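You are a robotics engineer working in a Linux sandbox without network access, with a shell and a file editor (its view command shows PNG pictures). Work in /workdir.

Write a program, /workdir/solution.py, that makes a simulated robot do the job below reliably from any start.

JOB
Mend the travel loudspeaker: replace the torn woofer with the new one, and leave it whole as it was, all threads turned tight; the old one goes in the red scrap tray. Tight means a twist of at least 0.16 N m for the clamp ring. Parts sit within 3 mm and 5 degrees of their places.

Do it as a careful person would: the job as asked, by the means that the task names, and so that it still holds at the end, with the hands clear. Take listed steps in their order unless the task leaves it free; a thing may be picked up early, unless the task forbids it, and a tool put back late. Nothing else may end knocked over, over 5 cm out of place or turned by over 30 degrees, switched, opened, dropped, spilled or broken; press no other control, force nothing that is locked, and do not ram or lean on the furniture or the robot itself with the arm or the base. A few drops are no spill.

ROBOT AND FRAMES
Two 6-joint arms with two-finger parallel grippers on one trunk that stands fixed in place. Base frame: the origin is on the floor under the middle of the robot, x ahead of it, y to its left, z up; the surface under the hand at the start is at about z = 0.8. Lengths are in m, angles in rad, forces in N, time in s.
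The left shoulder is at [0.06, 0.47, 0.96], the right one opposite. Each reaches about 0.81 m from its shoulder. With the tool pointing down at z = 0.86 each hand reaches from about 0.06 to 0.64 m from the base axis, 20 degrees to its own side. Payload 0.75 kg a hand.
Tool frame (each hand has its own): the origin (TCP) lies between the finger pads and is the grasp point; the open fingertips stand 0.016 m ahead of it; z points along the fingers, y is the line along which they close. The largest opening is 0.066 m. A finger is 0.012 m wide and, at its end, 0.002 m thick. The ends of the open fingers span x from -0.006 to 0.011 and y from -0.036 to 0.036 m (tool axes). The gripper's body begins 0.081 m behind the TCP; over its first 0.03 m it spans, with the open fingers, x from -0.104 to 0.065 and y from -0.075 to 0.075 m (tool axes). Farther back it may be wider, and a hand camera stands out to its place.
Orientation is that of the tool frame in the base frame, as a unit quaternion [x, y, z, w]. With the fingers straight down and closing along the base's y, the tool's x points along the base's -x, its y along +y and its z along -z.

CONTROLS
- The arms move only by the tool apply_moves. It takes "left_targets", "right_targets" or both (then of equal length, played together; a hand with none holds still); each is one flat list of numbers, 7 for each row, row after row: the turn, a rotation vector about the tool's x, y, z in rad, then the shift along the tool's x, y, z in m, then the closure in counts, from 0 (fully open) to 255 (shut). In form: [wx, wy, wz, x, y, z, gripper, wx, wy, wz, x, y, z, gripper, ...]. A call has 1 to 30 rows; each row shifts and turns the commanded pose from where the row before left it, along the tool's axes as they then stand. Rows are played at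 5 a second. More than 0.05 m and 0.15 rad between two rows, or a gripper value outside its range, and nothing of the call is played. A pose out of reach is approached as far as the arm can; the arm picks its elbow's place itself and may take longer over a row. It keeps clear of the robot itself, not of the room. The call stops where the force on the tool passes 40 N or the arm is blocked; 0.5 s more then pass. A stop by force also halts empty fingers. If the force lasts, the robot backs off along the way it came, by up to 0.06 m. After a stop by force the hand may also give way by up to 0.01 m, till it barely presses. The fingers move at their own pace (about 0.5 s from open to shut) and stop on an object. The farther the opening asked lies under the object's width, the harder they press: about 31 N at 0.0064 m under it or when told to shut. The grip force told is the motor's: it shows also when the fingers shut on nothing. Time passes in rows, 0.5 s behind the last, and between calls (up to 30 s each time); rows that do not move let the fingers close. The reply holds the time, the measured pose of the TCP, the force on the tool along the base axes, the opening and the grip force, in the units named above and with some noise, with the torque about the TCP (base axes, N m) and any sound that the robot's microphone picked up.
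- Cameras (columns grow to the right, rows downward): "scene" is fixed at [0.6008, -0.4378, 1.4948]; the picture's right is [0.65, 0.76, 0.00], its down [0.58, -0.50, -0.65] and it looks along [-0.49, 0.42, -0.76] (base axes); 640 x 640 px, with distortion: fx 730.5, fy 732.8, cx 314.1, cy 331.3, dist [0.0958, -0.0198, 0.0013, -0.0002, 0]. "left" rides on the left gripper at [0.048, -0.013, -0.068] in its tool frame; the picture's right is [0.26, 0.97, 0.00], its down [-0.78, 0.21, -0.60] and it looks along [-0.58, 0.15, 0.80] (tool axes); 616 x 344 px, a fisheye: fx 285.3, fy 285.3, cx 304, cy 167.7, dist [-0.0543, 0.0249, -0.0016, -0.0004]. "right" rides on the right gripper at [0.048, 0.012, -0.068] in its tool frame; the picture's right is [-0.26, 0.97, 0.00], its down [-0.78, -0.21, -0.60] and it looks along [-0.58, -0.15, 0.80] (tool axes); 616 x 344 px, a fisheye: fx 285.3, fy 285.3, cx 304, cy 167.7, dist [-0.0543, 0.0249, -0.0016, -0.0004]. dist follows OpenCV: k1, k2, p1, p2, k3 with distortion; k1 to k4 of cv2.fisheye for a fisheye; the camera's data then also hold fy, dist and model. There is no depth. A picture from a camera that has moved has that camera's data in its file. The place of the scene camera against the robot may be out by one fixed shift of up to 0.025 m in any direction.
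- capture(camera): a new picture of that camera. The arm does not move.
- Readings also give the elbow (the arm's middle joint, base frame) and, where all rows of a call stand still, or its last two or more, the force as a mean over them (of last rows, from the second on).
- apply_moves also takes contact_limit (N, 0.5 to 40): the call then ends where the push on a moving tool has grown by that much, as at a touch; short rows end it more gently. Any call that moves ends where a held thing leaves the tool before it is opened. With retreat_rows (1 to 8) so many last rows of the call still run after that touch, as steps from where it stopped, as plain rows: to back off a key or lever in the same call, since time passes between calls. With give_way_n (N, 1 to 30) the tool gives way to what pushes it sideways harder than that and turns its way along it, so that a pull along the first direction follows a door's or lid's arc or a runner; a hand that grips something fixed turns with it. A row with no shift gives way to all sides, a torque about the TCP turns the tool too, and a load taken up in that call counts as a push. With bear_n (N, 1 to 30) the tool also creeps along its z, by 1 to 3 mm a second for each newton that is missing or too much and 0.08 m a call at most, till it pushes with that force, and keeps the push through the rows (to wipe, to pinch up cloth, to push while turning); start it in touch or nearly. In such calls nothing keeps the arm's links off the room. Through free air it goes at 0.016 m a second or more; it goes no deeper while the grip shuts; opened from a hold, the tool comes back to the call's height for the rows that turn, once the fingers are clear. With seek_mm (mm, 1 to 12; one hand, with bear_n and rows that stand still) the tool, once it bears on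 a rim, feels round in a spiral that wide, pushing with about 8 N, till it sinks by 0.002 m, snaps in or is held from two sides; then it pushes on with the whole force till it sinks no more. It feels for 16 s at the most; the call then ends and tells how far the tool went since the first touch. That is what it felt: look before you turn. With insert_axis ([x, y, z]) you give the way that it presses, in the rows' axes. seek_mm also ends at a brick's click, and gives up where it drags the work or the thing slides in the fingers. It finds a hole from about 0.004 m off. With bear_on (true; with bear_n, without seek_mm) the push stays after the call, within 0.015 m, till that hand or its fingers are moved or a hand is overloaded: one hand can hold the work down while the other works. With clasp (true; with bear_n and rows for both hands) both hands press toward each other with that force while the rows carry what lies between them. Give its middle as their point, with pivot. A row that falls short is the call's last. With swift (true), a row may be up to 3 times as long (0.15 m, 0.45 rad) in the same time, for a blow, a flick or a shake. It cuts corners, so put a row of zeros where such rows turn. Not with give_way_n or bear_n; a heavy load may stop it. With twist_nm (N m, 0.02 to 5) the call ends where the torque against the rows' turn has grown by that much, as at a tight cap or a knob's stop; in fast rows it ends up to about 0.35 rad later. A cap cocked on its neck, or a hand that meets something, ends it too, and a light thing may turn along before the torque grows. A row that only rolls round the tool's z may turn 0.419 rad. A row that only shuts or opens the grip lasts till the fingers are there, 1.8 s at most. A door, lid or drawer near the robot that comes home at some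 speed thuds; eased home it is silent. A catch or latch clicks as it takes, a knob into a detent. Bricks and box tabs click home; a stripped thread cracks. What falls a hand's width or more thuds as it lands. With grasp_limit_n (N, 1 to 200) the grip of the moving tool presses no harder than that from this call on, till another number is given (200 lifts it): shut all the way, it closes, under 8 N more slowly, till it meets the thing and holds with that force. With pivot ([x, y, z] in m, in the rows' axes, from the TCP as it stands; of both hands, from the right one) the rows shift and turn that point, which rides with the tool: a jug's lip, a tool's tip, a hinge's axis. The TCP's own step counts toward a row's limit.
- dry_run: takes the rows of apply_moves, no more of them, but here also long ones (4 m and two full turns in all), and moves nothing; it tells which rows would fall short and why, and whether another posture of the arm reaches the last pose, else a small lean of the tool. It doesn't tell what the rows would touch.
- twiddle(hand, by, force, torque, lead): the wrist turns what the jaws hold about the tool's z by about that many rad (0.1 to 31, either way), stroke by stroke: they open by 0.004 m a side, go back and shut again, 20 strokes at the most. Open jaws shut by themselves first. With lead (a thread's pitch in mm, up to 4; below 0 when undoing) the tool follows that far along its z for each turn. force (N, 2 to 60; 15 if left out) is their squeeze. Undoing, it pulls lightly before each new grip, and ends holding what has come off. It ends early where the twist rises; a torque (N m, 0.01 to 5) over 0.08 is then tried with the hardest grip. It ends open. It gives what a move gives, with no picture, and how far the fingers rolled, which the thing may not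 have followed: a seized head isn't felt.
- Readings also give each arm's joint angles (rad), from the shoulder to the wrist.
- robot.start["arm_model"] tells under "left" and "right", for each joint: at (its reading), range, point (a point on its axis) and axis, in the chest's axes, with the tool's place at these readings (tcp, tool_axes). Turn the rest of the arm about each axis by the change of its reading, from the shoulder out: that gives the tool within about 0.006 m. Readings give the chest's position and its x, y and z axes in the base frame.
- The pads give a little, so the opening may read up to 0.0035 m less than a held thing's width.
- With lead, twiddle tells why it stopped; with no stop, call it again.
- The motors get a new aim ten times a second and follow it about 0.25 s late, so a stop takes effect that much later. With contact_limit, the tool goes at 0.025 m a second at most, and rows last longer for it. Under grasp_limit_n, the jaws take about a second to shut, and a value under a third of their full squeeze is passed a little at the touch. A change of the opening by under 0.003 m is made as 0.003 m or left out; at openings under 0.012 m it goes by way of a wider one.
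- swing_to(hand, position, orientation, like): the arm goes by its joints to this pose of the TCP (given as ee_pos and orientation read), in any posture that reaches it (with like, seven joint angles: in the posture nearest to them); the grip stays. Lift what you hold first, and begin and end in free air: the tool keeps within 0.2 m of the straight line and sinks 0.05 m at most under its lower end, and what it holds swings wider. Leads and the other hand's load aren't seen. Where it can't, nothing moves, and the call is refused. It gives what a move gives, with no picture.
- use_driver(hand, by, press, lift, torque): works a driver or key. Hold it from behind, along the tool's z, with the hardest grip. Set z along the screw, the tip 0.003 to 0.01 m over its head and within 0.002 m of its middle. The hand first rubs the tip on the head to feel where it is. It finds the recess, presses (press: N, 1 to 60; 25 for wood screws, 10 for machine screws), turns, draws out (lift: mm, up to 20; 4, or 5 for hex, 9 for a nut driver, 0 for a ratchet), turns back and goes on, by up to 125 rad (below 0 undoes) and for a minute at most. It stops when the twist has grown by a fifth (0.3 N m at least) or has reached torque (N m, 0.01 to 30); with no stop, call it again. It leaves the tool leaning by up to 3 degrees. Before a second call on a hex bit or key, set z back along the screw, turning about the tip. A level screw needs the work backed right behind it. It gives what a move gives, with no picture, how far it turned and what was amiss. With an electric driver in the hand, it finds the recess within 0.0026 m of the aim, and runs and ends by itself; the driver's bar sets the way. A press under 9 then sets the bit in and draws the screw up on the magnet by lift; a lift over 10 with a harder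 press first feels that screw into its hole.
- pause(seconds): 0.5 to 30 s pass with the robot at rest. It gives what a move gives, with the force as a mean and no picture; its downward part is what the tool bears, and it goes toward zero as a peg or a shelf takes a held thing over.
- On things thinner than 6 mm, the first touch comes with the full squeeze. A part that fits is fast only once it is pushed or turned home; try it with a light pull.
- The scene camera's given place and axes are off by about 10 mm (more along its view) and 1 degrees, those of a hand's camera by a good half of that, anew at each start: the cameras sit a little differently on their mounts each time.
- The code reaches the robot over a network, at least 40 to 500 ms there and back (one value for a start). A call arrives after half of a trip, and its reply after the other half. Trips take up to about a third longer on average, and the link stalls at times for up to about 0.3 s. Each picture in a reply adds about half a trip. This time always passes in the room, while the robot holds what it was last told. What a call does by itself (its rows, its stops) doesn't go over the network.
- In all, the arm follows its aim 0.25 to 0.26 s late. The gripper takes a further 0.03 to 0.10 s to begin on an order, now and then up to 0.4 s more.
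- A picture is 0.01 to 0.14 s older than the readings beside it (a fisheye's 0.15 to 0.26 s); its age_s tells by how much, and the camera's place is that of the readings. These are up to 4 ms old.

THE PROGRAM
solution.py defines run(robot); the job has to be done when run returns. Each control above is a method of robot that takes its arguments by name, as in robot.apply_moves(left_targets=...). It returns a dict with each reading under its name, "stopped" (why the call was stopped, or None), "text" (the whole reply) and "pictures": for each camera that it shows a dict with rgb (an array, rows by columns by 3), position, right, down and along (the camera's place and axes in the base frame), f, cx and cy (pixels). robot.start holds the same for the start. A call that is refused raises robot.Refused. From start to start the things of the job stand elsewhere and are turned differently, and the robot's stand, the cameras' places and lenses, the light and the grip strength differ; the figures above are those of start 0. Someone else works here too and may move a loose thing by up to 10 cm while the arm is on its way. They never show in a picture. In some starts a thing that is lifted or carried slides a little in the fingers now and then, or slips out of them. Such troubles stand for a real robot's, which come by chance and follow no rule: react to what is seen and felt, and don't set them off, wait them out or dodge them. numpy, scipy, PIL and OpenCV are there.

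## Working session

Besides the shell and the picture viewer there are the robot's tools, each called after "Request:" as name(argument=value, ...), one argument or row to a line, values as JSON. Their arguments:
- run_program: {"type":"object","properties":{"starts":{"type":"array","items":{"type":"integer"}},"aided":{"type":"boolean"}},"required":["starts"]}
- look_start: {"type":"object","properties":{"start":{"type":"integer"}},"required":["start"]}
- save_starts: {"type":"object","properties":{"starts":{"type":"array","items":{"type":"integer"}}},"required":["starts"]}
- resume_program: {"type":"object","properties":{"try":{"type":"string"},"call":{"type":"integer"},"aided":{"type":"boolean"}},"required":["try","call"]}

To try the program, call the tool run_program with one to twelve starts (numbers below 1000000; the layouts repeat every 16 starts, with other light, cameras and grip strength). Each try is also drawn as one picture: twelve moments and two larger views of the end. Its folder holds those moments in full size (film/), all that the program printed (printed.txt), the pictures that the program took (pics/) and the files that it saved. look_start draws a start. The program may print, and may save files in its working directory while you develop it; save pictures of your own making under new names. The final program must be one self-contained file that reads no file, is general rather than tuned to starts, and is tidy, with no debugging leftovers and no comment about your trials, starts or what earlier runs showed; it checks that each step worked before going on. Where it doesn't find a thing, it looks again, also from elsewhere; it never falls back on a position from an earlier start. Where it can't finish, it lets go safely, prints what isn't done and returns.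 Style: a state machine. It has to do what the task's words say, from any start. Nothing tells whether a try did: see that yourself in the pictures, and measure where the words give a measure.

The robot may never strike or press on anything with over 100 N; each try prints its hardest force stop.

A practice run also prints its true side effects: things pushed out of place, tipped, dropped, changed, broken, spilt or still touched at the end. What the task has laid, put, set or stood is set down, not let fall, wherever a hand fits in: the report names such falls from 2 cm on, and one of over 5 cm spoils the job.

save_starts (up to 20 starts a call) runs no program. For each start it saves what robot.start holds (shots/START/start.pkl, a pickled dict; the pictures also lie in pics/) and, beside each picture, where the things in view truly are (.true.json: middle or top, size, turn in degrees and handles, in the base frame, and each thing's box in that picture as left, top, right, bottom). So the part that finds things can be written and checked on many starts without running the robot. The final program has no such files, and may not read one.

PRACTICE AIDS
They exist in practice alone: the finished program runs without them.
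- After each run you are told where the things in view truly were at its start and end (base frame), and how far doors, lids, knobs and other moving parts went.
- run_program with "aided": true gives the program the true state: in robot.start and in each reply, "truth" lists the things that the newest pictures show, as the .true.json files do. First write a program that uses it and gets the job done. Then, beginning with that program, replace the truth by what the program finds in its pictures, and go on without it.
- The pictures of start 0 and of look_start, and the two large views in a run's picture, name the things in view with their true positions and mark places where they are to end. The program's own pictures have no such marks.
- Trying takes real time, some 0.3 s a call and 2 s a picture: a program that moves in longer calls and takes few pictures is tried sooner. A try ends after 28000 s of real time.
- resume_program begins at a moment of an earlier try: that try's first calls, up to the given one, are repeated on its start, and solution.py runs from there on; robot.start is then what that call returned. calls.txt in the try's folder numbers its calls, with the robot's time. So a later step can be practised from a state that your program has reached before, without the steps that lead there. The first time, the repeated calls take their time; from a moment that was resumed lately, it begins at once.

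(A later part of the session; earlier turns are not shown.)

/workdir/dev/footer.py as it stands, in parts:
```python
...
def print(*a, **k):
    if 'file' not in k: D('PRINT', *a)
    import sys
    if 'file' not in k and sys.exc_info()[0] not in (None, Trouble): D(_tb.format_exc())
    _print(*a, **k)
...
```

View /workdir/runs/087_start102/film.png

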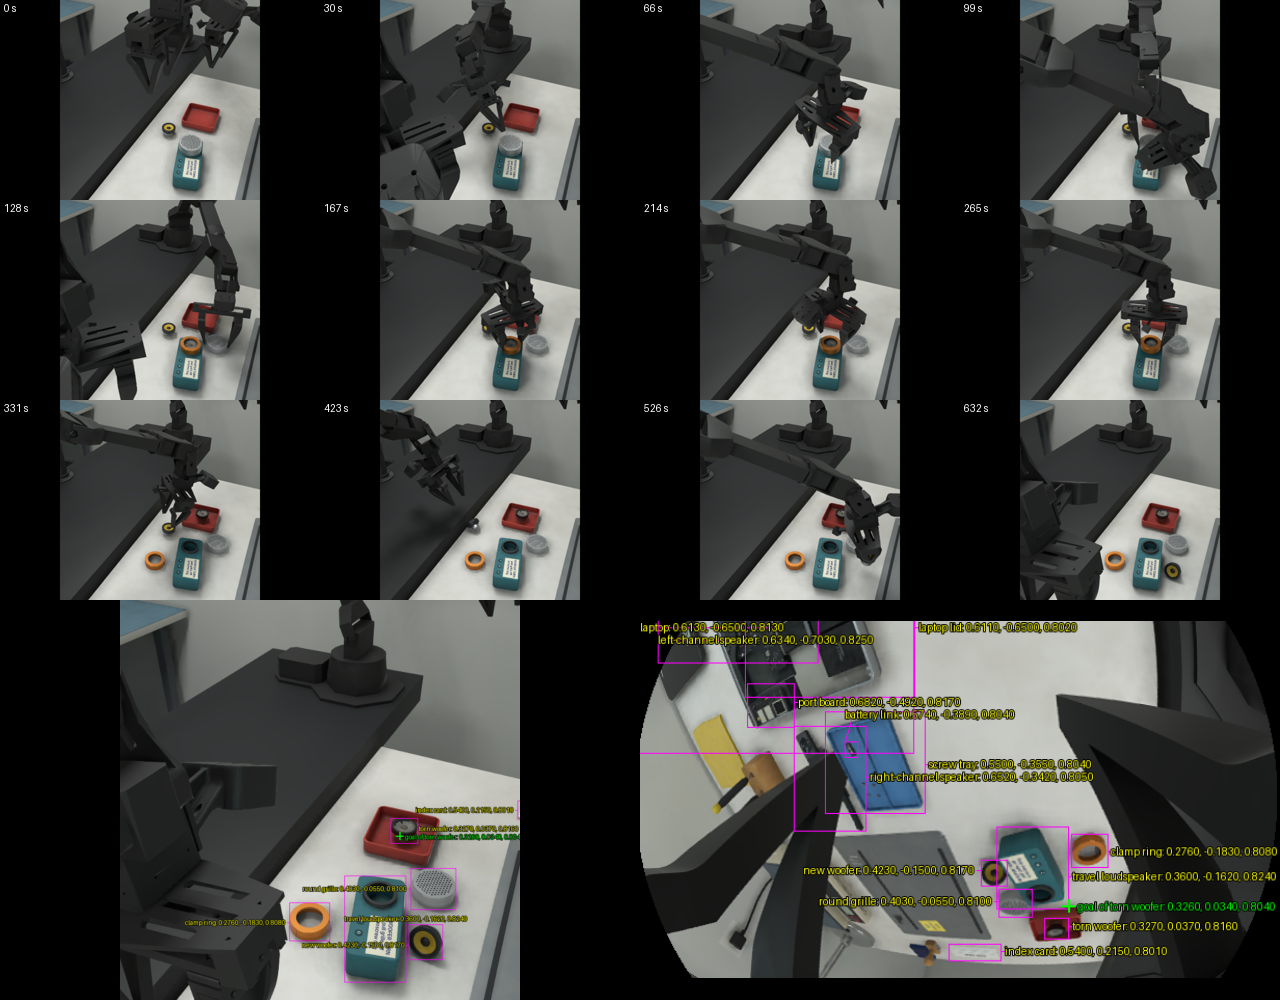

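```bash
cd /workdir && cat dev/src/60_hands.py
```

```text
# ---------------------------------------------------------------- the hands among the things

PARKED = np.array([0.0, -0.35, 2.0, 0.0, 1.3, 0.0])
FREE_HEIGHT = TABLE + 0.085         # an empty hand travels above everything on the near part of the bench
CARRY_HEIGHT = TABLE + 0.035        # a part is carried low, and raised only over what is in its way
LEANS = np.radians([0, -10, 10, -20, 20, -30, 30])
FULL_LEANS = np.radians([0, -15, 15, -30, 30, -45, 45])
ON_EDGE = np.pi / 2


@dataclass
class Stance:
    """A pose that a hand can take up, and how awkward it is."""
    hand: "Hand"
    tool: np.ndarray
    q: np.ndarray
    opening: float
    balls: np.ndarray
    room: float
    cost: float


def easiest(stances):
    return min(filter(None, stances), key=lambda stance: stance.cost, default=None)


def likeness(q, postures):
    return sum(max(0.0, 1 - np.linalg.norm((q - other) * [1, 1, 1, 1.2, 1.2, 0.6])) for other in postures)


def turns_of(frame, count=12):
    return [frame @ flat_pose(0, 0, 0, 2 * np.pi * index / count) for index in range(count)]


class Hand(Arm):
    """An arm that finds its way among the things, and takes and places them by sight."""

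    def __init__(self, cell, name):
        super().__init__(cell.robot, name, cell.robot.start)
        self.cell = cell
        self.sightings = 0
        self.part = None
        self.held = None        # the held part's frame in the tool's
        self.askew = False      # whether it may have tipped in the fingers by an unknown angle
        self.shunned = []       # joint readings at which a step has failed

    def stretch(self, point):
        return apart(point, self.chain.shoulder)

    def load(self, q=None):
        return self.tool(q) @ self.held

    # ------------------------------------------------ choosing poses

    def stance(self, tool, solids, opening=WIDEST, laden=False):
        q = self.joints_for(tool)
        if tool[2, 2] > -0.64 or not (posture_ok(q) and posture_ok(self.joints_for(shifted(tool, Z * 0.035)))):
            return None
        balls = arm_balls(self, q, opening)
        room = solid_gap(balls, solids)
        slant = np.arccos(min(-tool[2, :3] @ unit(TIP - self.mount[:3, 3]), 1))
        cost = ((np.pi - tilt_of(tool)) ** 2 + 0.3 * slant ** 2 + 0.1 * abs(q[3]) + 0.01 * q[5] ** 2
                + 25 * max(0.0, 0.015 - room) + max(0.0, 0.9 - q[2]) + max(0.0, 0.6 - q[4])
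                + 0.5 * likeness(q, self.shunned))
        if apart(tool[:3, 3], self.cell.case[:3, 3]) < 0.02:    # the case is hidden under the camera, and behind a load
            along = tool[:3, 0] @ self.cell.case[:3, 0]
            cost += 0.6 * max(0.0, along - 0.3, laden * (-1.5 * along - 0.35))
        return Stance(self, tool, q, opening, balls, room, cost) if room > 0.002 else None

    def grasps(self, part, frame, leans):
        """Stances round the part, the easiest first. For a fallen part the fingers open no wider than they must."""
        solids, headings = self.cell.obstacles(part, frame), HEADINGS
        if np.sin(tilt_of(frame)) > 0.2:
            headings = np.arctan2(frame[1, 2], frame[0, 2]) + np.array([0, np.pi])
        opening = WIDEST if upright(frame) else min(2 * part.radius + 0.012, WIDEST)
        found = [self.stance(grasp_pose(part, frame, hand_axes(*angles)), solids, opening) for angles in grid(headings, leans)]
        return sorted(filter(None, found), key=lambda stance: stance.cost)

    def presses(self, spot, leans, solids):
        """Stances with the shut fingertips on the spot."""
        axes = [hand_axes(*angles) for angles in grid(HEADINGS, leans)]
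        return list(filter(None, [self.stance(placed(spot, each, lowest_corner(each)), solids, 0.0) for each in axes]))

    def placing(self, part, held, targets, start):
        """The easiest stance with the part, held like that, at one of the targets; the grille rather at the first."""
        solids = self.cell.obstacles(part, targets[0])
        found = [self.stance(target @ inverse(held), solids, laden=True) for target in targets]
        for index, stance in enumerate(found):
            if stance:
                stance.cost += 0.03 * abs(stance.q[5] - start[5]) + 0.5 * (part is GRILLE and index > 0)
        return easiest(found)

    # ------------------------------------------------ getting about

    def balls(self, q):
        balls = arm_balls(self, q, self.opening)
        if self.part:
            rim = circle(8) * (self.part.radius - 0.006)
            rims = np.r_[rim - Z * 0.006, rim - Z * (self.part.height - 0.006)]
            balls = np.r_[balls, np.c_[apply(self.load(q), rims), np.full(16, 0.006 + 0.012 * self.askew)]]
        return balls

    def raised(self, q, lift):
        return q - np.eye(6)[1] * lift / max(0.15, self.stretch(self.tool(q)[:3, 3]))

    def route(self, waypoints):
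        """A way through the joints, raised at the shoulder over whatever lies on it."""
        path, solids = [self.q], self.cell.solids()
        for goal in waypoints:
            distance = np.linalg.norm(gap(self.tool(goal), self.tool(path[-1]))[:3])
            count = int(max((abs(goal - path[-1]) / [1, 1, 1, 1, 1, 1.2]).max() / 0.1, distance / 0.025)) + 1
            path += list(np.linspace(path[-1], goal, count + 1)[1:])
        path = np.array(path)
        high = path.copy()
        for _ in range(2):
            floor = CARRY_HEIGHT if self.part else FREE_HEIGHT
            high = np.array([self.raised(q, lift_needed(self.balls(q), solids, floor, 0.012)) for q in high])
        high[:, 1] = path[:, 1] - ndimage.maximum_filter1d(path[:, 1] - high[:, 1], 3)
        return [*high, path[-1]]

    def gap_to_other(self, path):
        return ball_gap(np.array([self.balls(q) for q in path]), self.other.balls(self.other.q)).min()

    def travel(self, goal):
        """Through free air to these joint readings, drawn in on the way where the other hand is near."""
        if goal is None or joint_room(goal) < 0.02:
            raise Trouble(f"the {self.name} arm can't reach its next pose")
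        start_in, goal_in = (q + (PARKED - q) * [0, 0.45, 0.45, 0, 0, 0] for q in (self.q, goal))
        best = (min(0.004, self.gap_to_other([self.q]) - 0.005), None)
        for detour in ([], [goal_in], [start_in], [start_in, goal_in]):
            path = self.route(detour + [goal])
            if self.gap_to_other(path) > best[0] + 0.002:
                best = (self.gap_to_other(path), path)
            if best[0] > 0.03:
                break
        if best[1] is None:
            raise Trouble("the hands are in each other's way")
        self.follow(best[1], rest=1)

    def hover(self, tool, height):
        self.travel(self.joints_for(shifted(tool, Z * height)))

    def rise(self, height=0.03):
        """Straight up; where the arm is too stretched for that, by the shoulder alone."""
        self.follow(self.line(shifted(self.tool(), Z * height), 0.005) or [self.raised(self.q, height)], rest=1)

    def park(self):
        goal = np.r_[PARKED[:5], np.clip(self.q[5], -1.5, 1.5)]
        if abs(self.q - goal).max() > 0.1:
            self.travel(goal)

    # ------------------------------------------------ looking

    def viewpoints(self, point, distance):
        """Joint readings at which the camera sees the point past the fingertips, each with the view's slant."""
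        camera = self.mount[:3, 3]
        sight = unit(TIP + X * 0.008 - camera)
        for angles in grid(HEADINGS, FULL_LEANS):
            axes = hand_axes(*angles)
            q = self.joints_for(placed(point, axes, camera + sight * distance))
            if posture_ok(q, 0.15) and not lift_needed(self.balls(q), [], FREE_HEIGHT, 0.0):
                yield q, np.arccos(min(-(axes @ sight)[2], 1))

    def go_to_view(self, point, distance, unlike=()):
        """Bring the camera near the point, in a posture that differs from those in `unlike`; False if out of reach."""
        def cost(choice):
            q, slant = choice
            return slant ** 2 + 0.25 * abs(q - self.q).max() + 0.1 * abs(q[3]) + 3 * likeness(q, unlike)

        for farther in (1.0, 1.25, 1.6, 2.0):
            choices = list(self.viewpoints(point, distance * farther))
            if choices:
                self.other.park()
                self.travel(min(choices, key=cost)[0])
                return True
        return False

    def check_grip(self):
        if not self.holds(self.part):
            raise Trouble(f"the {self.part.name} has slipped from the fingers")

    def check_load(self, view):
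        """Make sure that the part is still held, and measure how it now sits in the fingers."""
        self.check_grip()
        if self.part is TORN or not upright(self.load()):
            return
        seen = see_part(view, self.part, self.load(), 0.008, 0.002, 3)
        self.askew = seen is None
        if seen:
            tilted = tilt_of(seen.frame) > np.radians(1.5 if self.part is GRILLE else 4)
            self.held = inverse(self.tool()) @ (seen.frame if tilted else levelled(seen.frame))

    def sight_case(self, reach=0.012):
        """Look at the case, and at what the hand holds; returns the case's pose and the view."""
        view = self.look()
        if self.part:
            self.check_load(view)
        case = self.cell.sight_case(self, view, reach, [(self.part, self.load())] if self.part else [])
        if case is None:
            self.cell.lose(SPEAKER)
        return case, view

    def sight(self, part, reach, view=None):
        """The pose of a part that lies on the bench or in the tray, or sits in the case."""
        cell, seated = self.cell, part is NECK or self.cell.where[part] is Place.CASE
        if seated and (part in (NECK, TORN) or cell.untouched(part)):
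            return self.sight_case(reach)[0] @ pose(Z * part.seat)
        view = view or self.look()
        if seated:
            case = cell.sight_case(self, view, reach)
            if seen := see_part(view, part, cell.seat(part), reach if case is None else 0.008, 0.003, 3):
                return levelled(seen.frame)
            cell.lose(SPEAKER if case is None else part)
        if part is TORN or cell.astray(part):
            slack = 0.2 * (cell.where[part] is Place.TRAY)      # against the red, its colours are proof enough
            frame = locate([view], part, cell.frames[part], min(reach, 0.02), any_tilt=False, edge_slack=slack)
        else:
            seen = see_part(view, part, cell.frames[part], reach, 0.002, 2) or cell.spot(view, part)
            frame = seen.frame if seen else None
        if frame is None:
            cell.lose(part)
        cell.note(part, frame)
        return levelled(frame) if upright(frame) else frame

    def inspect(self, part, guess):
        """The pose of a part that may lie anyhow, from close views from two sides; or None."""
        views, postures = [], []
        while len(views) < 2 and self.go_to_view(middle_of(part, guess), 0.17, postures):
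            postures.append(self.q.copy())
            views.append(self.look())
            self.cell.sight_case(self, views[-1])
        return identify(views, part, guess) if views else None

    # ------------------------------------------------ taking and placing

    def touch(self, tool):
        self.settle(shifted(tool, Z * 0.008), 0.0015, 0.003)
        self.move(shifted(tool, -Z * 0.002), step=0.003, rest=1)

    def reach_for(self, part, stance):
        """Bring the open fingers round the part, and return its pose. A fallen part stays in sight if they come lengthwise."""
        known, axes = self.cell.frame_of(part), stance.tool[:3, :3]
        back = Z if upright(known) else axes[:, 2] / axes[2, 2]
        top = known[2, 3] + (0.0 if upright(known) else extent(part, known[:3, 2])[1])
        depth = top - apply(stance.tool, lowest_corner(axes))[2]
        if stance.opening < WIDEST:
            self.set_opening(stance.opening)
        self.travel(self.joints_for(shifted(stance.tool, back * (depth + 0.025))))
        frame = self.sight(part, 0.03)
        if apart(frame[:3, 3], known[:3, 3]) > 0.02:
            raise Trouble(f"the {part.name} stands elsewhere than planned for")
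        self.move(shifted(grasp_pose(part, frame, axes), back * (depth + 0.007)), rest=1)
        above, frame = frame, self.sight(part, 0.01)
        if apart(frame[:3, 3], above[:3, 3]) > 0.008:
            raise Trouble(f"the {part.name} has moved")
        grasp = grasp_pose(part, frame, axes)
        if not upright(frame) and apply(grasp, lowest_corner(axes))[2] < foot_of(part, frame) + 0.002:
            self.touch(grasp)
        else:
            self.settle(grasp)
        return frame

    def clasp(self, part):
        self.grip()
        if not self.holds(part):
            raise Trouble(f"the fingers have not closed on the {part.name}")

    def gripped(self, part, known):
        """The pose of a part that the fingers have closed on, which may have shifted it a little."""
        seen = see_part(self.look(), part, known, 0.008, 0.003, 3)
        return levelled(seen.frame) if seen else known

    def take_up(self, part, held):
        self.part, self.held, self.askew = part, held, False
        self.cell.where[part] = Place.HAND
        self.cell.handled.add(part)

    def pick(self, part, stance):
        self.other.park()
        frame = self.reach_for(part, stance)
        self.clasp(part)
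        self.take_up(part, held_frame(self.tool(), frame))
        self.rise()
        self.check_load(self.look())

    def holding_at(self, frame, height=0.0):
        """The tool's pose at which the held part is that much above the frame."""
        return shifted(frame, Z * height) @ inverse(self.held)

    def bring_over(self, targets, height):
        """Carry the part above the easiest of the targets, which is returned."""
        stance = self.placing(self.part, self.held, targets, self.q)
        if stance is None:
            raise Trouble(f"the {self.name} arm can't bring the {self.part.name} to its place")
        self.hover(stance.tool, height)
        return stance.tool @ self.held

    def lower(self, frame, across=0.003):
        """Lower the part to the frame, and on until it bears on something."""
        self.settle(self.holding_at(frame, 0.006), across, 0.003)
        for depth in (0.006, 0.011, 0.016):
            self.move(self.holding_at(frame, -depth), step=0.003, rest=1)
            if self.load()[2, 3] > frame[2, 3] - depth + 0.0035:
                return

    def let_go(self):
        part, frame = self.part, self.load()
        self.release()
        self.part = None
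        self.cell.note(part, frame)

    def draw_back(self):
        """Let go of whatever isn't being carried, and rise clear of the things."""
        self.relax()
        if self.part and not self.holds(self.part):
            part = self.part
            self.let_go()
            self.cell.where[part] = Place.UNKNOWN
        elif self.part:
            self.squeeze()
        elif self.closure and self.opening > 0.01:
            self.release()
        if lift_needed(self.balls(self.q), self.cell.solids(), TABLE + 0.02, 0.008):
            self.rise()

    def put_down_here(self):
        """Lower the held part till it bears on whatever is under it, and let go."""
        while self.tool()[2, 3] > TABLE:
            height = self.tool()[2, 3]
            self.move(shifted(self.tool(), -Z * 0.015), 0.005, rest=1)
            if self.tool()[2, 3] > height - 0.005:
                break
        self.let_go()
        self.rise()

    def choose_spot(self, hands, suitable):
        """A bare spot for the held part and its poses there: upright if it can be, else on its edge, else as it is."""
        for tilt, room in grid([0.0, ON_EDGE, tilt_of(self.load())], [0.012, 0.0]):
            for spot in islice(self.cell.free_spots(self.part, hands), 8 if room else 60):
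                targets = resting(self.part, spot, tilt)
                stance = self.placing(self.part, self.held, targets, self.q)
                if stance and stance.room > room and (targets := suitable(targets)):
                    if self.placing(self.part, self.held, targets, self.q):
                        return spot, targets
        raise Trouble(f"there is no room to set the {self.part.name} down")

    def put_down(self, hands, suitable=list):
        """Set the held part down where it is handy for these hands, in one of the poses that `suitable` picks out."""
        cell = self.cell
        spot, targets = self.choose_spot(hands, suitable)
        target = self.bring_over(targets, CARRY_HEIGHT - TABLE)
        view = self.look()
        self.check_load(view)
        cell.notice(view)
        if min(solid.distance(spot) for solid in cell.solids()) < self.part.radius + 0.008:
            raise Trouble(f"the spot for the {self.part.name} is taken")
        bare, cell.bare = cell.bare, cell.bare & (apart(MAP, spot) > 0.015)     # if this fails, it isn't tried again
        self.lower(target)
        cell.bare = bare
        self.let_go()
        self.rise()
```

```bash
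cd /workdir && cat dev/src/45_space.py dev/src/50_cell.py
```

```text
# ---------------------------------------------------------------- room for the hands

TIP = np.array([0.0037, 0.0, 0.016])
TIP_CORNERS = np.array([[-0.001, 0.0, 0.016], [0.0085, 0.0, 0.016]])


@dataclass
class Solid:
    """An upright block with rounded corners."""
    owner: object
    frame: np.ndarray
    half: tuple
    corner: float
    top: float

    def distance(self, points):
        """How far the points are from its outline, as seen from above."""
        local = apply(inverse(self.frame), points)[..., :2]
        return np.linalg.norm(np.maximum(abs(local) - self.half, 0), axis=-1) - self.corner


def hand_balls(opening, camera):
    """Balls (x, y, z, radius) that cover the hand, in the tool frame; the four near the fingertips come last."""
    half = opening / 2
    body = [(0, -0.05, -0.105, 0.032), (0, 0, -0.105, 0.036), (0, 0.05, -0.105, 0.032), (0, 0, -0.155, 0.04),
            (0, 0, -0.205, 0.042), (-0.075, 0, -0.12, 0.038), (camera[0] + 0.006, camera[1], camera[2] - 0.008, 0.018)]
    finger = [(0.002, 0.016, -0.058, 0.027), (0.002, 0.009, -0.027, 0.016), (0.003, 0.004, -0.006, 0.009),
              (0.0037, 0.001, 0.011, 0.005)]
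    return np.array(body + [(x, side * (half + y), z, r) for x, y, z, r in finger for side in (-1, 1)])


def arm_balls(arm, q, opening):
    tool, points, _ = arm.chain.links(q + arm.error[:6])
    balls = hand_balls(opening, arm.mount[:3, 3])
    links = np.r_[np.linspace(points[1], points[2], 5), np.linspace(points[2], points[3], 6)[1:-1]]
    centres = np.r_[links, apply(tool, balls[:, :3])] + arm.error[6:]
    return np.c_[centres, np.r_[np.full(len(links), 0.045), balls[:, 3]]]


def ball_gap(first, second):
    """The least gap between two sets of balls; either may be a stack of sets."""
    offsets = first[..., :, None, :] - second[..., None, :, :]
    radii = first[..., :, None, 3] + second[..., None, :, 3]
    return (np.linalg.norm(offsets[..., :3], axis=-1) - radii).min((-1, -2))


def solid_gap(balls, solids):
    gaps = [np.hypot(np.maximum(solid.distance(balls[:, :3]), 0), np.maximum(balls[:, 2] - solid.top, 0)) for solid in solids]
    return (np.min(gaps, axis=0) - balls[:, 3]).min()


def lift_needed(balls, solids, floor, margin):
    """How far the balls must rise to be above the floor, and clear of the solids by the margin."""
    lift = floor + balls[:, 3] - balls[:, 2]
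    for solid in solids:
        overlap = (balls[:, 3] + margin) ** 2 - np.maximum(solid.distance(balls[:, :3]), 0) ** 2
        lift = np.maximum(lift, np.where(overlap > 0, solid.top + np.sqrt(abs(overlap)) - balls[:, 2], 0))
    return max(lift.max(), 0.0)


def hand_axes(heading, lean):
    """Fingers down and closing level, their tips leaning toward the heading."""
    return about_z(heading) @ about_y(np.pi - lean)


def heading_of(tool):
    return np.arctan2(-tool[0, 1], tool[1, 1])


def lowest_corner(axes, up=Z):
    return TIP_CORNERS[(TIP_CORNERS @ (up @ axes)).argmin()]


def grasp_pose(part, frame, axes, across=0.003):
    """The tool's pose when it holds the part by the end that faces it, `across` along the pads' width.
    A woofer is held by its flange however it lies, since fingers slide off its basket."""
    face, up = frame[:3, 3], frame[:3, 2]
    depth = grip = part.grip if upright(frame) else max(part.grip, 0.0095)
    if up @ axes[:, 2] > 0:
        face, up = face - up * part.height, -up
        depth = part.height if part in (NEW, TORN) else grip
    pad = np.array([across, 0.0, TIP[2] - grip / 2])
    return placed(face - up * (depth + (lowest_corner(axes, up) - pad) @ (up @ axes)), axes, pad)


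def held_frame(tool, frame):
    """The part's frame in the tool's. One that isn't upright counts as turned with its y along the tool's."""
    held = inverse(tool) @ frame
    return held if upright(frame) else held @ flat_pose(0, 0, 0, wrap(np.arctan2(-held[1, 0], held[1, 1]), np.pi))


def posture_ok(q, margin=0.1):
    return joint_room(q) > margin and q[2] > JOINT_LOW[2] + 0.3 and q[4] > 0.3 and abs(q[3]) < 1.5


# ---------------------------------------------------------------- what is known of the arms and the bench

ERROR_SPREAD = np.r_[np.radians([2.5, 1.0, 1.5, 3.5, 3.5, 3.0]), 0.004, 0.004, 0.003]
ROBOT_BASE = Solid(None, pose(), (BENCH_EDGE, 0.65), 0.0, TABLE + 0.035)


class Place(Enum):
    CASE = "seated in the speaker"
    BENCH = "on the bench, or loose on the speaker"
    TRAY = "in the tray"
    HAND = "in a hand"
    UNKNOWN = "out of sight"


class Cell:
    """Where the things are, and one Kalman filter over both arms' reading errors and the case's place."""

    def __init__(self, robot):
        self.robot = robot
        self.left, self.right = self.hands = [Hand(self, name) for name in ("left", "right")]
        self.left.other, self.right.other = self.right, self.left
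        self.case = None
        self.doubt = np.diag(np.r_[ERROR_SPREAD, ERROR_SPREAD, 0.02, 0.02, 0.05] ** 2)
        self.where = dict.fromkeys((SPEAKER, NEW, TRAY), Place.UNKNOWN) | dict.fromkeys((GRILLE, RING, TORN), Place.CASE)
        self.frames = {}
        self.handled = {RING}
        self.bare = np.zeros(len(MAP), bool)

    def case_may_have_moved(self, distance):
        self.doubt[18:, 18:] += np.diag([distance, distance, distance * 8]) ** 2

    def learn(self, arm, seen):
        """Take in a sighting of the case; returns the case's pose as that arm now places it."""
        in_tool = inverse(arm.tool()) @ seen.frame
        first = 9 * self.hands.index(arm)
        rows = np.zeros((6, 21))
        rows[:, first:first + 6] = -arm.chain.jacobian(arm.q + arm.error[:6], seen.frame[:3, 3])
        rows[:3, first + 6:first + 9] = -np.eye(3)
        rows[[0, 1, 5], [18, 19, 20]] = 1
        noise = seen.covariance + np.diag(spread(0.0005, 0.0005, 0.2, 0.25) ** 2)
        self.doubt[first:first + 9, first:first + 9] += np.diag((0.03 * ERROR_SPREAD) ** 2)
        miss = gap(seen.frame, self.case)
        if miss @ np.linalg.solve(rows @ self.doubt @ rows.T + noise, miss) > 30:
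            self.case_may_have_moved(0.1)
        total = rows @ self.doubt @ rows.T + noise
        if miss @ np.linalg.solve(total, miss) < 40:
            gain = self.doubt @ rows.T @ np.linalg.inv(total)
            change = gain @ miss
            self.doubt = self.doubt - gain @ rows @ self.doubt
            self.left.error, self.right.error = self.left.error + change[:9], self.right.error + change[9:18]
            self.case = nudge(self.case, np.array([*change[18:20], 0, 0, 0, change[20]]))
        return arm.tool() @ in_tool

    def case_outline(self, screens=()):
        return case_outline(self.outermost(), screens)

    def measure_case(self, view, reach, screens=()):
        """The best sighting of the case at its known place, else within about `reach`, else anywhere in the view."""
        outline = self.case_outline(screens)
        known = fit_outline(view, self.case, outline, spread(0.004, 0.003, 1.0, 3))
        searched = search_case(view, outline, self.case, reach, min(reach, 0.024), 8 * reach)
        fits = [known, fit_outline(view, searched, outline, spread(0.01, 0.25 * reach, 90 * reach, 6))]
        if not any(fit and fit.share > 0.55 for fit in fits):
            fits.append(find_case(view, outline))
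        fits = [fit for fit in fits if fit and fit.share > 0.4 and fit.support >= (20 if fit is known else 50)]
        seen = max(fits, key=lambda fit: fit.support * (1.25 if fit is known else 1), default=None)
        grille = seen and self.untouched(GRILLE) and see_grille(view, seen.frame @ pose(Z * GRILLE.seat), 0.012)
        if grille:
            foot = grille.frame @ pose(-Z * GRILLE.seat)
            foot = foot @ flat_pose(0, 0, 0, yaw_of(inverse(foot) @ seen.frame))
            tilt = np.degrees(np.sqrt(grille.covariance[3, 3] + grille.covariance[4, 4]))
            firm = fit_outline(view, foot, outline, spread(0.0003, 0.0003, tilt, 3), (3.5, 2.5))
            if firm and firm.support > 0.8 * seen.support:
                return firm
        return seen if seen and np.linalg.eigvalsh(seen.covariance[:3, :3]).max() < 0.0025 ** 2 else None

    def sight_case(self, arm, view, reach=0.012, screens=()):
        """The case's pose as measured in this view, whose own pose is brought up to date; or None."""
        seen = self.measure_case(view, reach, screens)
        if seen is None:
            return None
        neck = self.learn(arm, seen) @ pose(Z * NECK.seat)
        view.frame = arm.tool() @ arm.mount
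        arm.sightings += 1
        return levelled(neck) @ pose(-Z * NECK.seat)

    def scene(self):
        """A view from the scene camera, set right by the case where that shows in it."""
        view = View(self.robot.capture(camera="scene")["pictures"]["scene"])
        seen = find_case(view, self.case_outline()) if self.where[SPEAKER] is Place.BENCH else None
        if seen and np.linalg.norm(gap(self.case, seen.frame)[:3]) < 0.06:
            view.frame = shifted(view.frame, gap(self.case, seen.frame)[:3])
        return view

    def lose(self, part):
        self.where[part] = Place.UNKNOWN
        raise Trouble(f"the {part.name} is not where it was")

    def untouched(self, part):
        """Whether the part still sits in the case exactly as it was found."""
        return self.where[part] is Place.CASE and part not in self.handled

    def outermost(self):
        """The part that covers the others in the case."""
        return next((part for part in (GRILLE, RING, TORN, NEW) if self.where[part] is Place.CASE), NECK)

    def seat(self, part):
        return self.case @ pose(Z * part.seat)

    def frame_of(self, part):
        """Where the part was last known to be, or None."""
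        if part is SPEAKER:
            return self.case
        return self.seat(part) if part is NECK or self.where[part] is Place.CASE else self.frames.get(part)

    def note(self, part, frame):
        """Keep in mind that the part lies there, out of its seat."""
        if part is SPEAKER:
            self.where[part], self.case = Place.BENCH, flat_pose(*frame[:2, 3], TABLE, yaw_of(frame))
            self.case_may_have_moved(0.02)
            return
        self.where[part] = Place.BENCH
        if part is TRAY:
            frame = flat_pose(*frame[:2, 3], TABLE + TRAY.height, yaw_of(frame))
        elif not on_case(part, frame):
            frame = self.grounded(part, levelled(frame) if upright(frame) else frame)
            if self.in_tray(middle_of(part, frame)):
                self.where[part] = Place.TRAY
        self.frames[part] = frame

    def grounded(self, part, frame):
        """The pose, raised or lowered so that the part rests on the bench or on the tray's floor."""
        return shifted(frame, Z * (TABLE + TRAY_FLOOR * self.in_tray(middle_of(part, frame)) - foot_of(part, frame)))

    def astray(self, part):
        """Whether the part has fallen over, or lies loose on the speaker."""
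        return (part in PROFILES and self.where[part] in (Place.BENCH, Place.TRAY)
                and (not upright(self.frames[part]) or on_case(part, self.frames[part])))

    def taken(self, point, part):
        """Whether some other part is known to lie at the point."""
        return any(apart(point, self.frames[other][:3, 3]) < 0.025 for other in (GRILLE, RING, TORN, NEW)
                   if other is not part and self.where[other] in (Place.BENCH, Place.TRAY))

    def spot(self, view, part):
        """A sighting of the part standing anywhere on the bench, or None."""
        return next((seen for seen in spot_part(view, part, TABLE + part.height)
                     if (seen.support >= 100 if part is TRAY else not self.taken(seen.frame[:3, 3], part))), None)

    def clues(self, view, part):
        """Rough poses at which the view seems to show a part that may have fallen, those nearest its last place first."""
        if part is not TORN and (seen := self.spot(view, part)):
            yield self.grounded(part, levelled(seen.frame))
        starts = [self.grounded(part, pose(point)) for point in likely_places(view, part)]
        starts.append(self.case @ pose(X * 0.06 + Z * (CASE_TOP + part.height)))
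        if part.seat > self.outermost().seat:
            starts.append(shifted(self.seat(part), Z * 0.005))
        starts = [start for start in starts if view.shows(view.pixels(start[:3, 3]), 15)
                  and ROBOT_BASE.distance(start[:3, 3]) > 0 and not self.taken(start[:3, 3], part)]
        for start in sorted(starts, key=lambda start: apart(start[:3, 3], self.frames.get(part, self.case)[:3, 3]))[:5]:
            frame = locate([view], part, start, 0.025)
            if frame is not None and not self.taken(frame[:3, 3], part):
                yield start

    def notice(self, view):
        """Bring the places of the tray and the new woofer up to date, where they stand in this view."""
        for part in (TRAY, NEW):
            if self.where[part] in (Place.BENCH, Place.UNKNOWN) and part not in self.handled:
                if seen := self.spot(view, part):
                    self.note(part, seen.frame)

    def in_tray(self, point):
        return TRAY in self.frames and abs(apply(inverse(self.frames[TRAY]), point)[:2]).max() < TRAY.radius

    def solids(self, without=()):
        found = [ROBOT_BASE]
        if self.case is not None:
            outer = self.outermost()
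            half = (np.diff(CASE_ENDS)[0] / 2 - CASE_CORNER, CASE_HALF_WIDTH - CASE_CORNER)
            found += [Solid(SPEAKER, self.case @ pose(CASE_MIDDLE), half, CASE_CORNER, TABLE + CASE_TOP + 0.002),
                      Solid(NECK, self.case, (0, 0), outer.radius, TABLE + outer.seat + THREAD_LENGTH * (outer is RING))]
        for part, frame in self.frames.items():
            if part is TRAY and self.where[part] is Place.BENCH:
                found += [Solid(TRAY, frame @ flat_pose(0, 0, 0, side) @ pose(X * 0.048), (0, 0.048), 0.002, frame[2, 3])
                          for side in np.arange(4) * np.pi / 2]
            elif self.where[part] in (Place.BENCH, Place.TRAY):
                top = frame[2, 3] + extent(part, frame[:3, 2])[1]
                found.append(Solid(part, pose(middle_of(part, frame)), (0, 0), part.radius + 0.004 * self.astray(part), top))
        return [solid for solid in found if solid.owner not in without]

    def obstacles(self, part, frame):
        """What a hand has to keep clear of, when it holds the part there."""
        if apart(frame[:3, 3], self.case[:3, 3]) < 0.02:
            return self.solids([part, SPEAKER, NECK])
        return self.solids([part, SPEAKER] if on_case(part, frame) else [part])

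    def map_bench(self, view):
        """Mark as bare bench what looks bright and colourless in this view."""
        pixels = view.pixels(MAP)
        sight = MAP - view.frame[:3, 3]
        near = view.shows(pixels) & (np.linalg.norm(sight, axis=1) < 3 * view.frame[2, 3] - 3 * TABLE)
        self.bare |= near & (sample(view.smooth.min(0) * view.neutral, pixels) > 0.72)

    def bare_radius(self, bare):
        """For each place of the map, how far the bench is bare all round it."""
        bare = ndimage.binary_closing(bare.reshape(MAP_SHAPE))
        return ndimage.distance_transform_edt(bare).ravel() * MAP_STEP

    def free_spots(self, part, hands):
        """Places where the part can be set down for these hands, the handiest first."""
        room = np.min([solid.distance(MAP) for solid in self.solids([part])], axis=0) - part.radius
        bare = self.bare_radius(self.bare) - part.radius
        cost = apart(MAP, self.case[:3, 3]) + 3 * np.maximum(0.035 - room, 0) + 3 * np.maximum(0.02 - bare, 0)
        cost += 3 * np.maximum(0.065 + part.radius - ROBOT_BASE.distance(MAP), 0)
        for hand in hands:
            cost += 2 * np.maximum(hand.stretch(MAP) - 0.53, 0)
        cost[(room < 0.015) | (bare < 0.004)] = np.inf
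        while np.isfinite(cost.min()):
            spot = MAP[cost.argmin()]
            cost[apart(MAP, spot) < 0.02] = np.inf
            if not self.in_tray(spot):
                yield spot
```

```bash
cd /workdir && ls runs/087_start102/pics/*.png | tail -14; cat dev/pic.py
```

```text
runs/087_start102/pics/276_right.png
runs/087_start102/pics/281_right.png
runs/087_start102/pics/283_right.png
runs/087_start102/pics/290_right.png
runs/087_start102/pics/293_right.png
runs/087_start102/pics/304_right.png
runs/087_start102/pics/306_right.png
runs/087_start102/pics/308_right.png
runs/087_start102/pics/311_right.png
runs/087_start102/pics/313_right.png
runs/087_start102/pics/322_right.png
runs/087_start102/pics/333_right.png
runs/087_start102/pics/336_right.png
runs/087_start102/pics/338_right.png
# pic.py RUN p1 p2 ... : montage of hand pictures (by picture number), with the case fit drawn if -f
exec(open('/workdir/dev/lab.py').read())
args=[a for a in sys.argv[2:] if a[0]!='-']; V={v['pic']:v for v in load_run(sys.argv[1])}; ims=[]
for p in map(int,args):
    v=V[p]['view']; im=bgr(v)
    if '-f' in sys.argv:
        s=fit_outline(v,search_case(v,case_outline(RING),true_case(V[p]['truth']),0.01,0.01,0.1),case_outline(RING),spread(.01,.005,2,6))
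        if s:
            c=case_outline(RING)(v,s.frame)[0]
            for u in v.pixels(apply(s.frame,c.points)): cv2.circle(im,tuple(np.round(u).astype(int).tolist()),1,(255,0,255),-1)
            for u in edge_matches(v,s.frame,c,2.5)[2]: cv2.circle(im,tuple(np.round(u).astype(int).tolist()),1,(0,255,0),-1)
            print(p,s.support,round(s.share,2))
    cv2.putText(im,f'p{p}',(5,18),0,.6,(0,255,255),2); ims.append(im)
while len(ims)%2 and len(ims)>1: ims.append(0*ims[0])
cv2.imwrite('/tmp/m.png',np.vstack([np.hstack(ims[i:i+2]) for i in range(0,len(ims),2)]))
```

```bash
cd /workdir && python3 - <<'P'
import cv2,numpy as np,glob
fs=sorted(glob.glob('runs/087_start102/pics/*.png'))
print([f.split('/')[-1][:-4] for f in fs[-40:]])
sel=fs[-10:]
ims=[cv2.imread(f) for f in sel]
for im,f in zip(ims,sel): cv2.putText(im,f.split('/')[-1],(5,18),0,.6,(0,255,255),2)
ims=[cv2.resize(i,(616,344)) for i in ims]
cv2.imwrite('/tmp/m.png',np.vstack([np.hstack(ims[i:i+2]) for i in range(0,len(ims),2)]))
P
```

```text
['153_right', '157_right', '159_right', '161_right', '163_right', '175_right', '178_right', '186_right', '188_right', '201_right', '204_right', '206_right', '225_right', '227_right', '230_right', '232_right', '235_right', '237_scene', '239_right', '241_right', '246_right', '248_right', '257_right', '260_right', '272_right', '274_right', '276_right', '281_right', '283_right', '290_right', '293_right', '304_right', '306_right', '308_right', '311_right', '313_right', '322_right', '333_right', '336_right', '338_right']
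```

View /tmp/m.png

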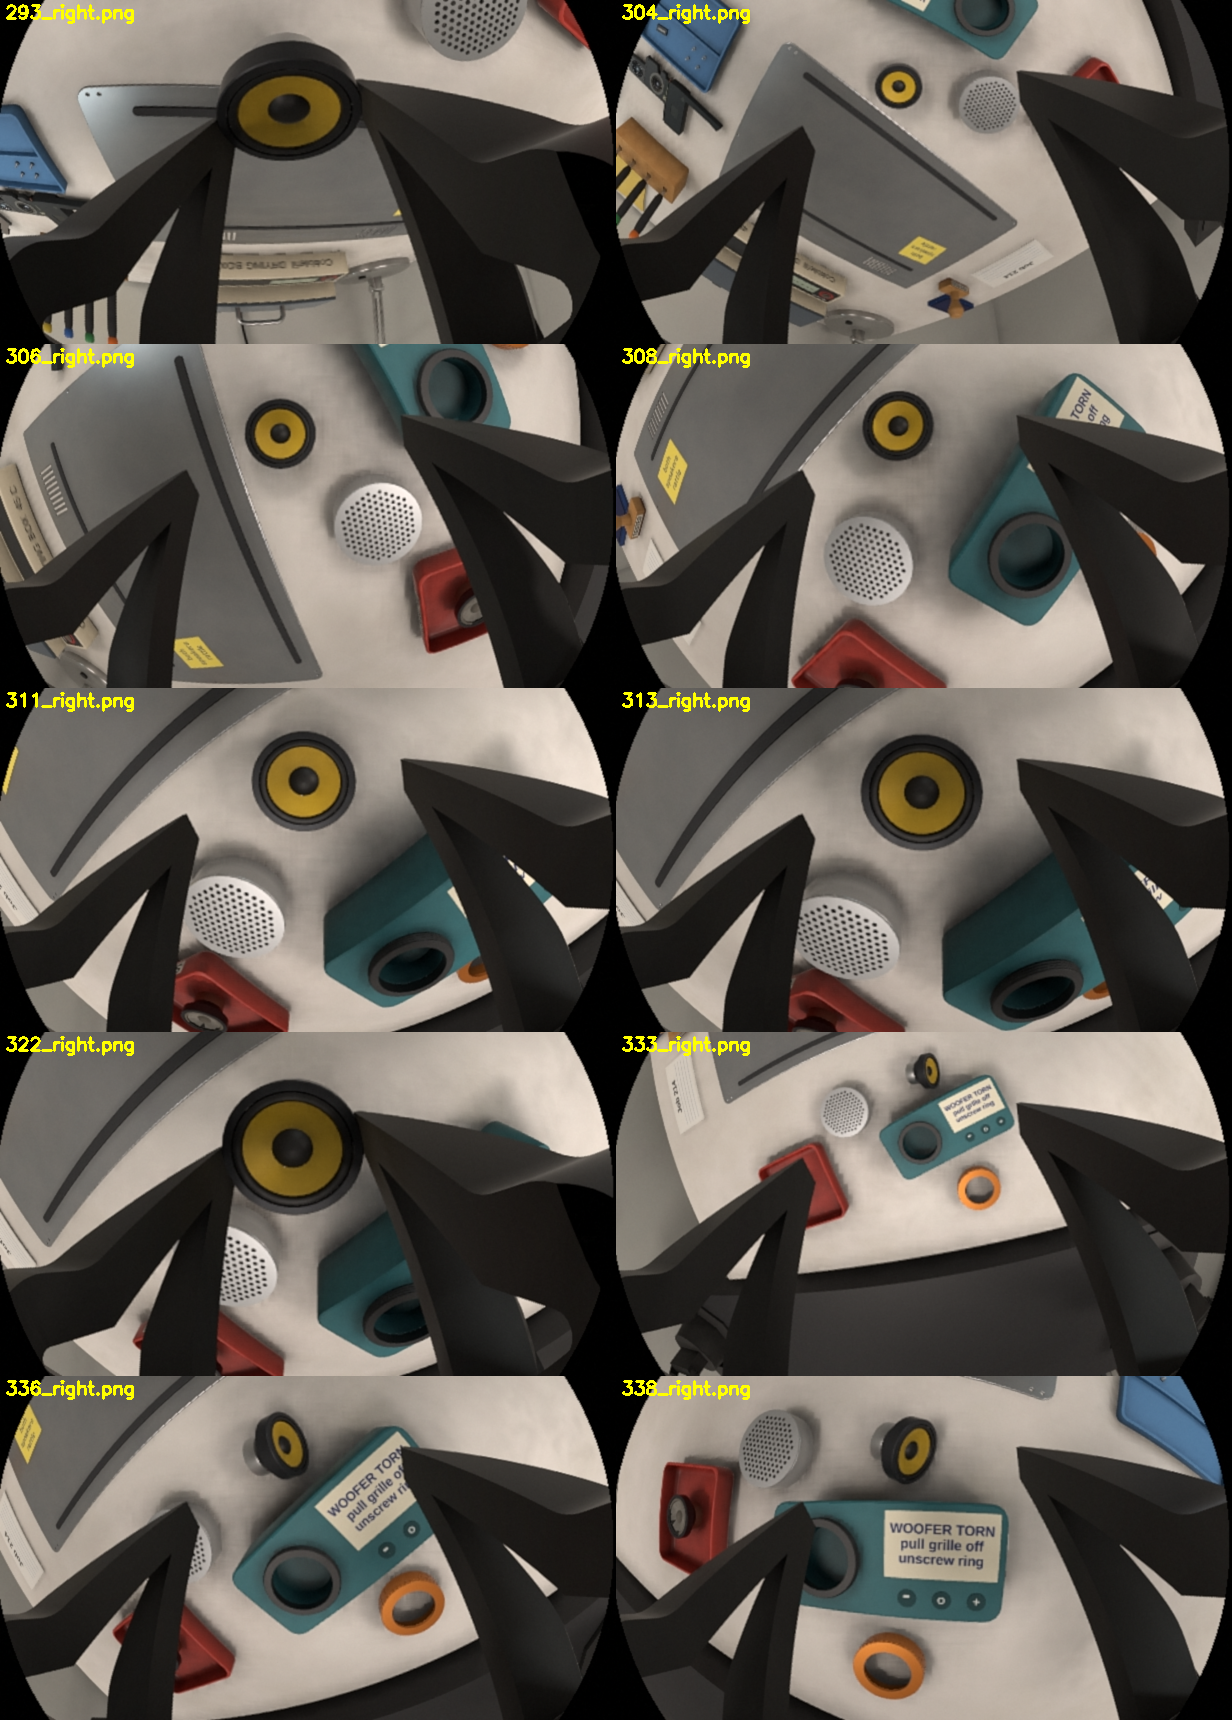

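```bash
cd /workdir && sed -n '/^class Arm/,$p' dev/src/40_arm.py
```

```text
class Arm:
    """One arm: its readings, the error of those readings, and moves that allow for joint friction."""

    def __init__(self, robot, name, start):
        self.robot, self.name = robot, name
        self.side = 1 if name == "left" else -1
        self.signs = np.array([-self.side, 1, 1, -self.side, 1, -self.side])
        shoulder = np.array(start["arm_model"][name]["point"][1]) @ np.array(start["chest axes"])
        self.chain = Chain(shoulder + start["chest position"])
        self.error = np.zeros(9)        # joint offsets, then a shift of the whole arm
        self.other = None
        self.closure = 0.0
        self.heard = ""
        self.read(start)
        self.aim = self.q.copy()
        self.stated_mount = inverse(self.chain.forward(self.q)) @ View(start["pictures"][name]).frame
        self.mount = self.stated_mount

    def read(self, reply):
        self.q = np.delete(reply[self.name + "_joint angles"], 2) * self.signs
        self.refine(pose(reply[self.name + "_ee_pos"], Rotation.from_quat(reply[self.name + "_orientation"]).as_matrix()))
        self.opening = reply[self.name + "_grip_width"]
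        self.force = np.array(reply[self.name + "_force"])
        self.torque = np.array(reply[self.name + "_ft_torque"])

    def refine(self, read_tool):
        """The stated tool pose is steadier than the stated joint angles."""
        weight = np.array([1, 1, 1, 0.2, 0.2, 0.2])
        rows = self.chain.jacobian(self.q) * weight[:, None]
        miss = gap(read_tool, self.chain.forward(self.q)) * weight
        self.q = self.q + np.linalg.solve(rows.T @ rows + 1e-4 * np.eye(6), rows.T @ miss)

    def tool(self, q=None):
        """Where the tool truly is at these joint readings."""
        return shifted(self.chain.forward((self.q if q is None else q) + self.error[:6]), self.error[6:])

    def joints_for(self, tool, near=None):
        """The joint readings at which the tool truly has that pose, or None."""
        q = self.chain.solve(shifted(tool, -self.error[6:]), None if near is None else near + self.error[:6])
        return None if q is None else q - self.error[:6]

    def sag(self, q):
        lever = np.linalg.norm((self.chain.forward(q)[:3, 3] - self.chain.shoulder)[:2])
        return np.array([0, 0.047 * lever, 0.007, 0, 0, 0])

    def picture(self):
        return self.robot.capture(camera=self.name)["pictures"][self.name]

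    def look(self):
        view = View(self.picture(), self.tool() @ self.mount)
        mask_fingers(view, self.tool(), self.opening)
        return view

    def command(self, method, **arguments):
        reply = getattr(self.robot, method)(**arguments)
        self.read(reply)
        self.other.read(reply)
        self.heard += str(reply.get("heard") or "")
        return reply

    def anchor(self, aim):
        """Command these joint aims outright; rows are relative, and their small errors add up."""
        aim = np.clip(aim, JOINT_LOW + 0.02, JOINT_HIGH - 0.02)
        tool = self.chain.forward(aim)
        try:
            self.command("swing_to", hand=self.name, position=tool[:3, 3].tolist(),
                         orientation=Rotation.from_matrix(tool[:3, :3]).as_quat().tolist(),
                         like=np.insert(aim * self.signs, 2, 0.0).tolist())
            self.aim = aim
        except self.robot.Refused:      # a swing wants more room round the other hand than rows do
            self.play([aim])

    def relax(self):
        """Command the pose at which the arm is at rest where it stands."""
        self.anchor(self.q - self.sag(self.q))

    def play(self, aims, rest=0, **options):
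        """Send the commanded pose through these joint aims; tells whether the twist limit ended the move."""
        aims = list(aims) + [aims[-1]] * rest
        rows, last, ends = [], self.aim, []
        for aim in aims:
            step = gap(self.chain.forward(aim), self.chain.forward(last))
            count = int(max(np.linalg.norm(step[:3]) / 0.045, abs(aim - last).max() / 0.14, np.linalg.norm(step[3:]) / 0.14)) + 1
            if np.allclose(aim[:5], last[:5], rtol=0, atol=1e-9):
                count = int(abs(aim[5] - last[5]) / 0.3) + 1
            ends += list(np.linspace(last, aim, count + 1)[1:])
            last = aim
        for first, second in zip([self.aim] + ends, ends):
            step = inverse(self.chain.forward(first)) @ self.chain.forward(second)
            rows.append([*turn_vector(step[:3, :3]), *step[:3, 3], self.closure])
        for index in range(0, len(rows), 30):
            targets = {self.name + "_targets": np.ravel(rows[index:index + 30]).tolist()}
            reply = self.command("apply_moves", **targets, **options)
            self.aim = ends[index:index + 30][-1]
            if reply["stopped"]:
                self.aim, self.other.aim = self.q.copy(), self.other.q.copy()
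                if "torque" in reply["stopped"]:
                    self.relax()
                    return True
                raise Trouble(f"the {self.name} arm was {reply['stopped'].split(';')[0]}")
            if "out of reach" in reply["text"]:
                raise Trouble(f"the {self.name} arm fell short")
        return False

    def follow(self, path, rest=0):
        """Take the joints along the path, each aimed ahead by the band in which friction holds it."""
        lead, last, aims = np.zeros(6), self.q, []
        for q in path:
            moves = abs(q - last) > LEAST_STEP
            lead, last = np.where(moves, np.sign(q - last) * FRICTION_BAND, lead), np.where(moves, q, last)
            if not aims and len(path) > 1:
                aims.append(self.q + lead - self.sag(self.q))
            aims.append(q + lead - self.sag(q))
        self.play(aims, rest)

    def line(self, tool, step=0.02, start=None):
        """Joint readings along a straight way to that pose, or None where the arm can't follow it."""
        q = self.q if start is None else start
        first = self.tool(q)
        way = gap(tool, first)
        count = int(max(np.linalg.norm(way[:3]) / step, np.linalg.norm(way[3:]) / 0.12)) + 1
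        path = []
        for share in np.linspace(0, 1, count + 1)[1:]:
            q = self.joints_for(nudge(first, way * share), q)
            if joint_room(q) < 0.02:
                return None
            path.append(q)
        return path

    def move(self, tool, step=0.02, rest=0):
        path = self.line(tool, step)
        if path is None:
            raise Trouble(f"the {self.name} arm can't reach its next pose")
        self.follow(path, rest)

    def settle(self, tool, across=0.001, height=0.0015):
        """Move to the pose and trim, with as few joints as will do, until the tool is there."""
        self.anchor(self.aim)
        self.move(tool, step=0.004, rest=1)
        allowed = np.r_[across, across, height, np.radians([0.9, 0.9, 2.0])]
        lead, last, calm = np.zeros(6), np.zeros(6), False
        for slack in np.r_[np.ones(8), np.linspace(1, 2.5, 14)]:
            if self.tool()[2, 3] > tool[2, 3] + (0.005 if self.force[2] > 18 else 0.015):
                raise Trouble(f"something is in the {self.name} hand's way")
            miss = gap(tool, self.tool()) / allowed
            there = max(np.hypot(*miss[:2]), abs(miss[2]), np.hypot(*miss[3:5]), abs(miss[5])) < slack + 0.25 * calm
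            if there and calm:
                return
            if there:       # a joint that is still aimed ahead would creep on
                neutral = self.q - self.sag(self.q)
                self.play([np.clip(self.aim, neutral - FRICTION_BAND / 2, neutral + FRICTION_BAND / 2)], rest=1)
            else:
                step = self.trim(self.chain.jacobian(self.q + self.error[:6]) / allowed[:, None], miss)
                lead = np.where(step * last > 0, lead + 0.6 * step, 0.8 * np.sign(step) * FRICTION_BAND)
                self.play([self.q + step + lead - self.sag(self.q)], rest=1)
                last = step
            calm = there
        raise Trouble(f"the {self.name} hand doesn't get to its place")

    @staticmethod
    def trim(rows, miss):
        """The joint step that best makes up the miss, given that each joint it moves adds its own scatter."""
        def outcome(used):
            step = np.zeros(6)
            step[used] = np.linalg.lstsq(rows[:, used], miss, rcond=None)[0]
            return ((rows @ step - miss) ** 2).sum() + 0.4 * ((rows * LEAST_STEP)[:, used] ** 2).sum(), step
        choices = grid(*[[False, True]] * 6)[1:]
        return min(map(outcome, choices), key=lambda found: found[0])[1]

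    def set_opening(self, opening, force=200):
        self.closure = float(np.clip(255 * (1 - opening / WIDEST), 0, 255))
        self.play([self.aim], grasp_limit_n=force)

    def squeeze(self, force=200):
        self.play([self.aim], rest=1, grasp_limit_n=force)

    def grip(self):
        """Shut the fingers softly, so that they centre what they meet, and then firmly."""
        self.set_opening(0.0, force=4)
        self.squeeze()

    def release(self):
        """Open by degrees and with a light downward push, so that nothing drops or is jolted."""
        self.push(-Z * 3)
        self.squeeze(2)
        self.loosen()

    def loosen(self):
        self.set_opening(self.opening + 0.004, 2)
        self.set_opening(WIDEST)

    def holds(self, part):
        return self.closure > 0 and abs(self.opening + 0.0015 - 2 * part.radius) < 0.003

    def push(self, force, point=None, torques=(0 * Z,)):
        """Make the tool, which something holds where it is, push with that force, through each of the torques."""
        give = self.chain.jacobian(self.q + self.error[:6], point).T / STIFFNESS[:, None]
        self.play([self.q - self.sag(self.q) + give @ np.r_[force, torque] for torque in torques], rest=1)

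    def roll_to(self, angle):
        self.play([self.aim + WRIST_ROLL * (angle - self.q[5])], rest=1)

    def roll_friction(self):
        """The twist that the wrist reads when it rolls clockwise in free air."""
        readings = []
        for _ in range(5):
            self.play([self.aim + WRIST_ROLL * 0.03], rest=1)
            readings.append(self.torque @ -self.tool()[:3, 2])
        return max(*readings, 0.0)

    def screw(self, centre, angle, step=0.13, **options):
        """Turn the hand clockwise about the upright through `centre`, keeping up its push."""
        tool, q, aims = self.tool(), self.q, []
        for turned in np.linspace(0, angle, int(abs(angle) / step) + 2)[1:]:
            q = self.joints_for(pose(centre) @ flat_pose(0, 0, 0, -turned) @ pose(-centre) @ tool, q)
            if joint_room(q) < 0.02:
                raise Trouble(f"the {self.name} arm can't follow the turn")
            aims.append(self.aim + q - self.q)
        return self.play(aims, rest=1, **options)
```

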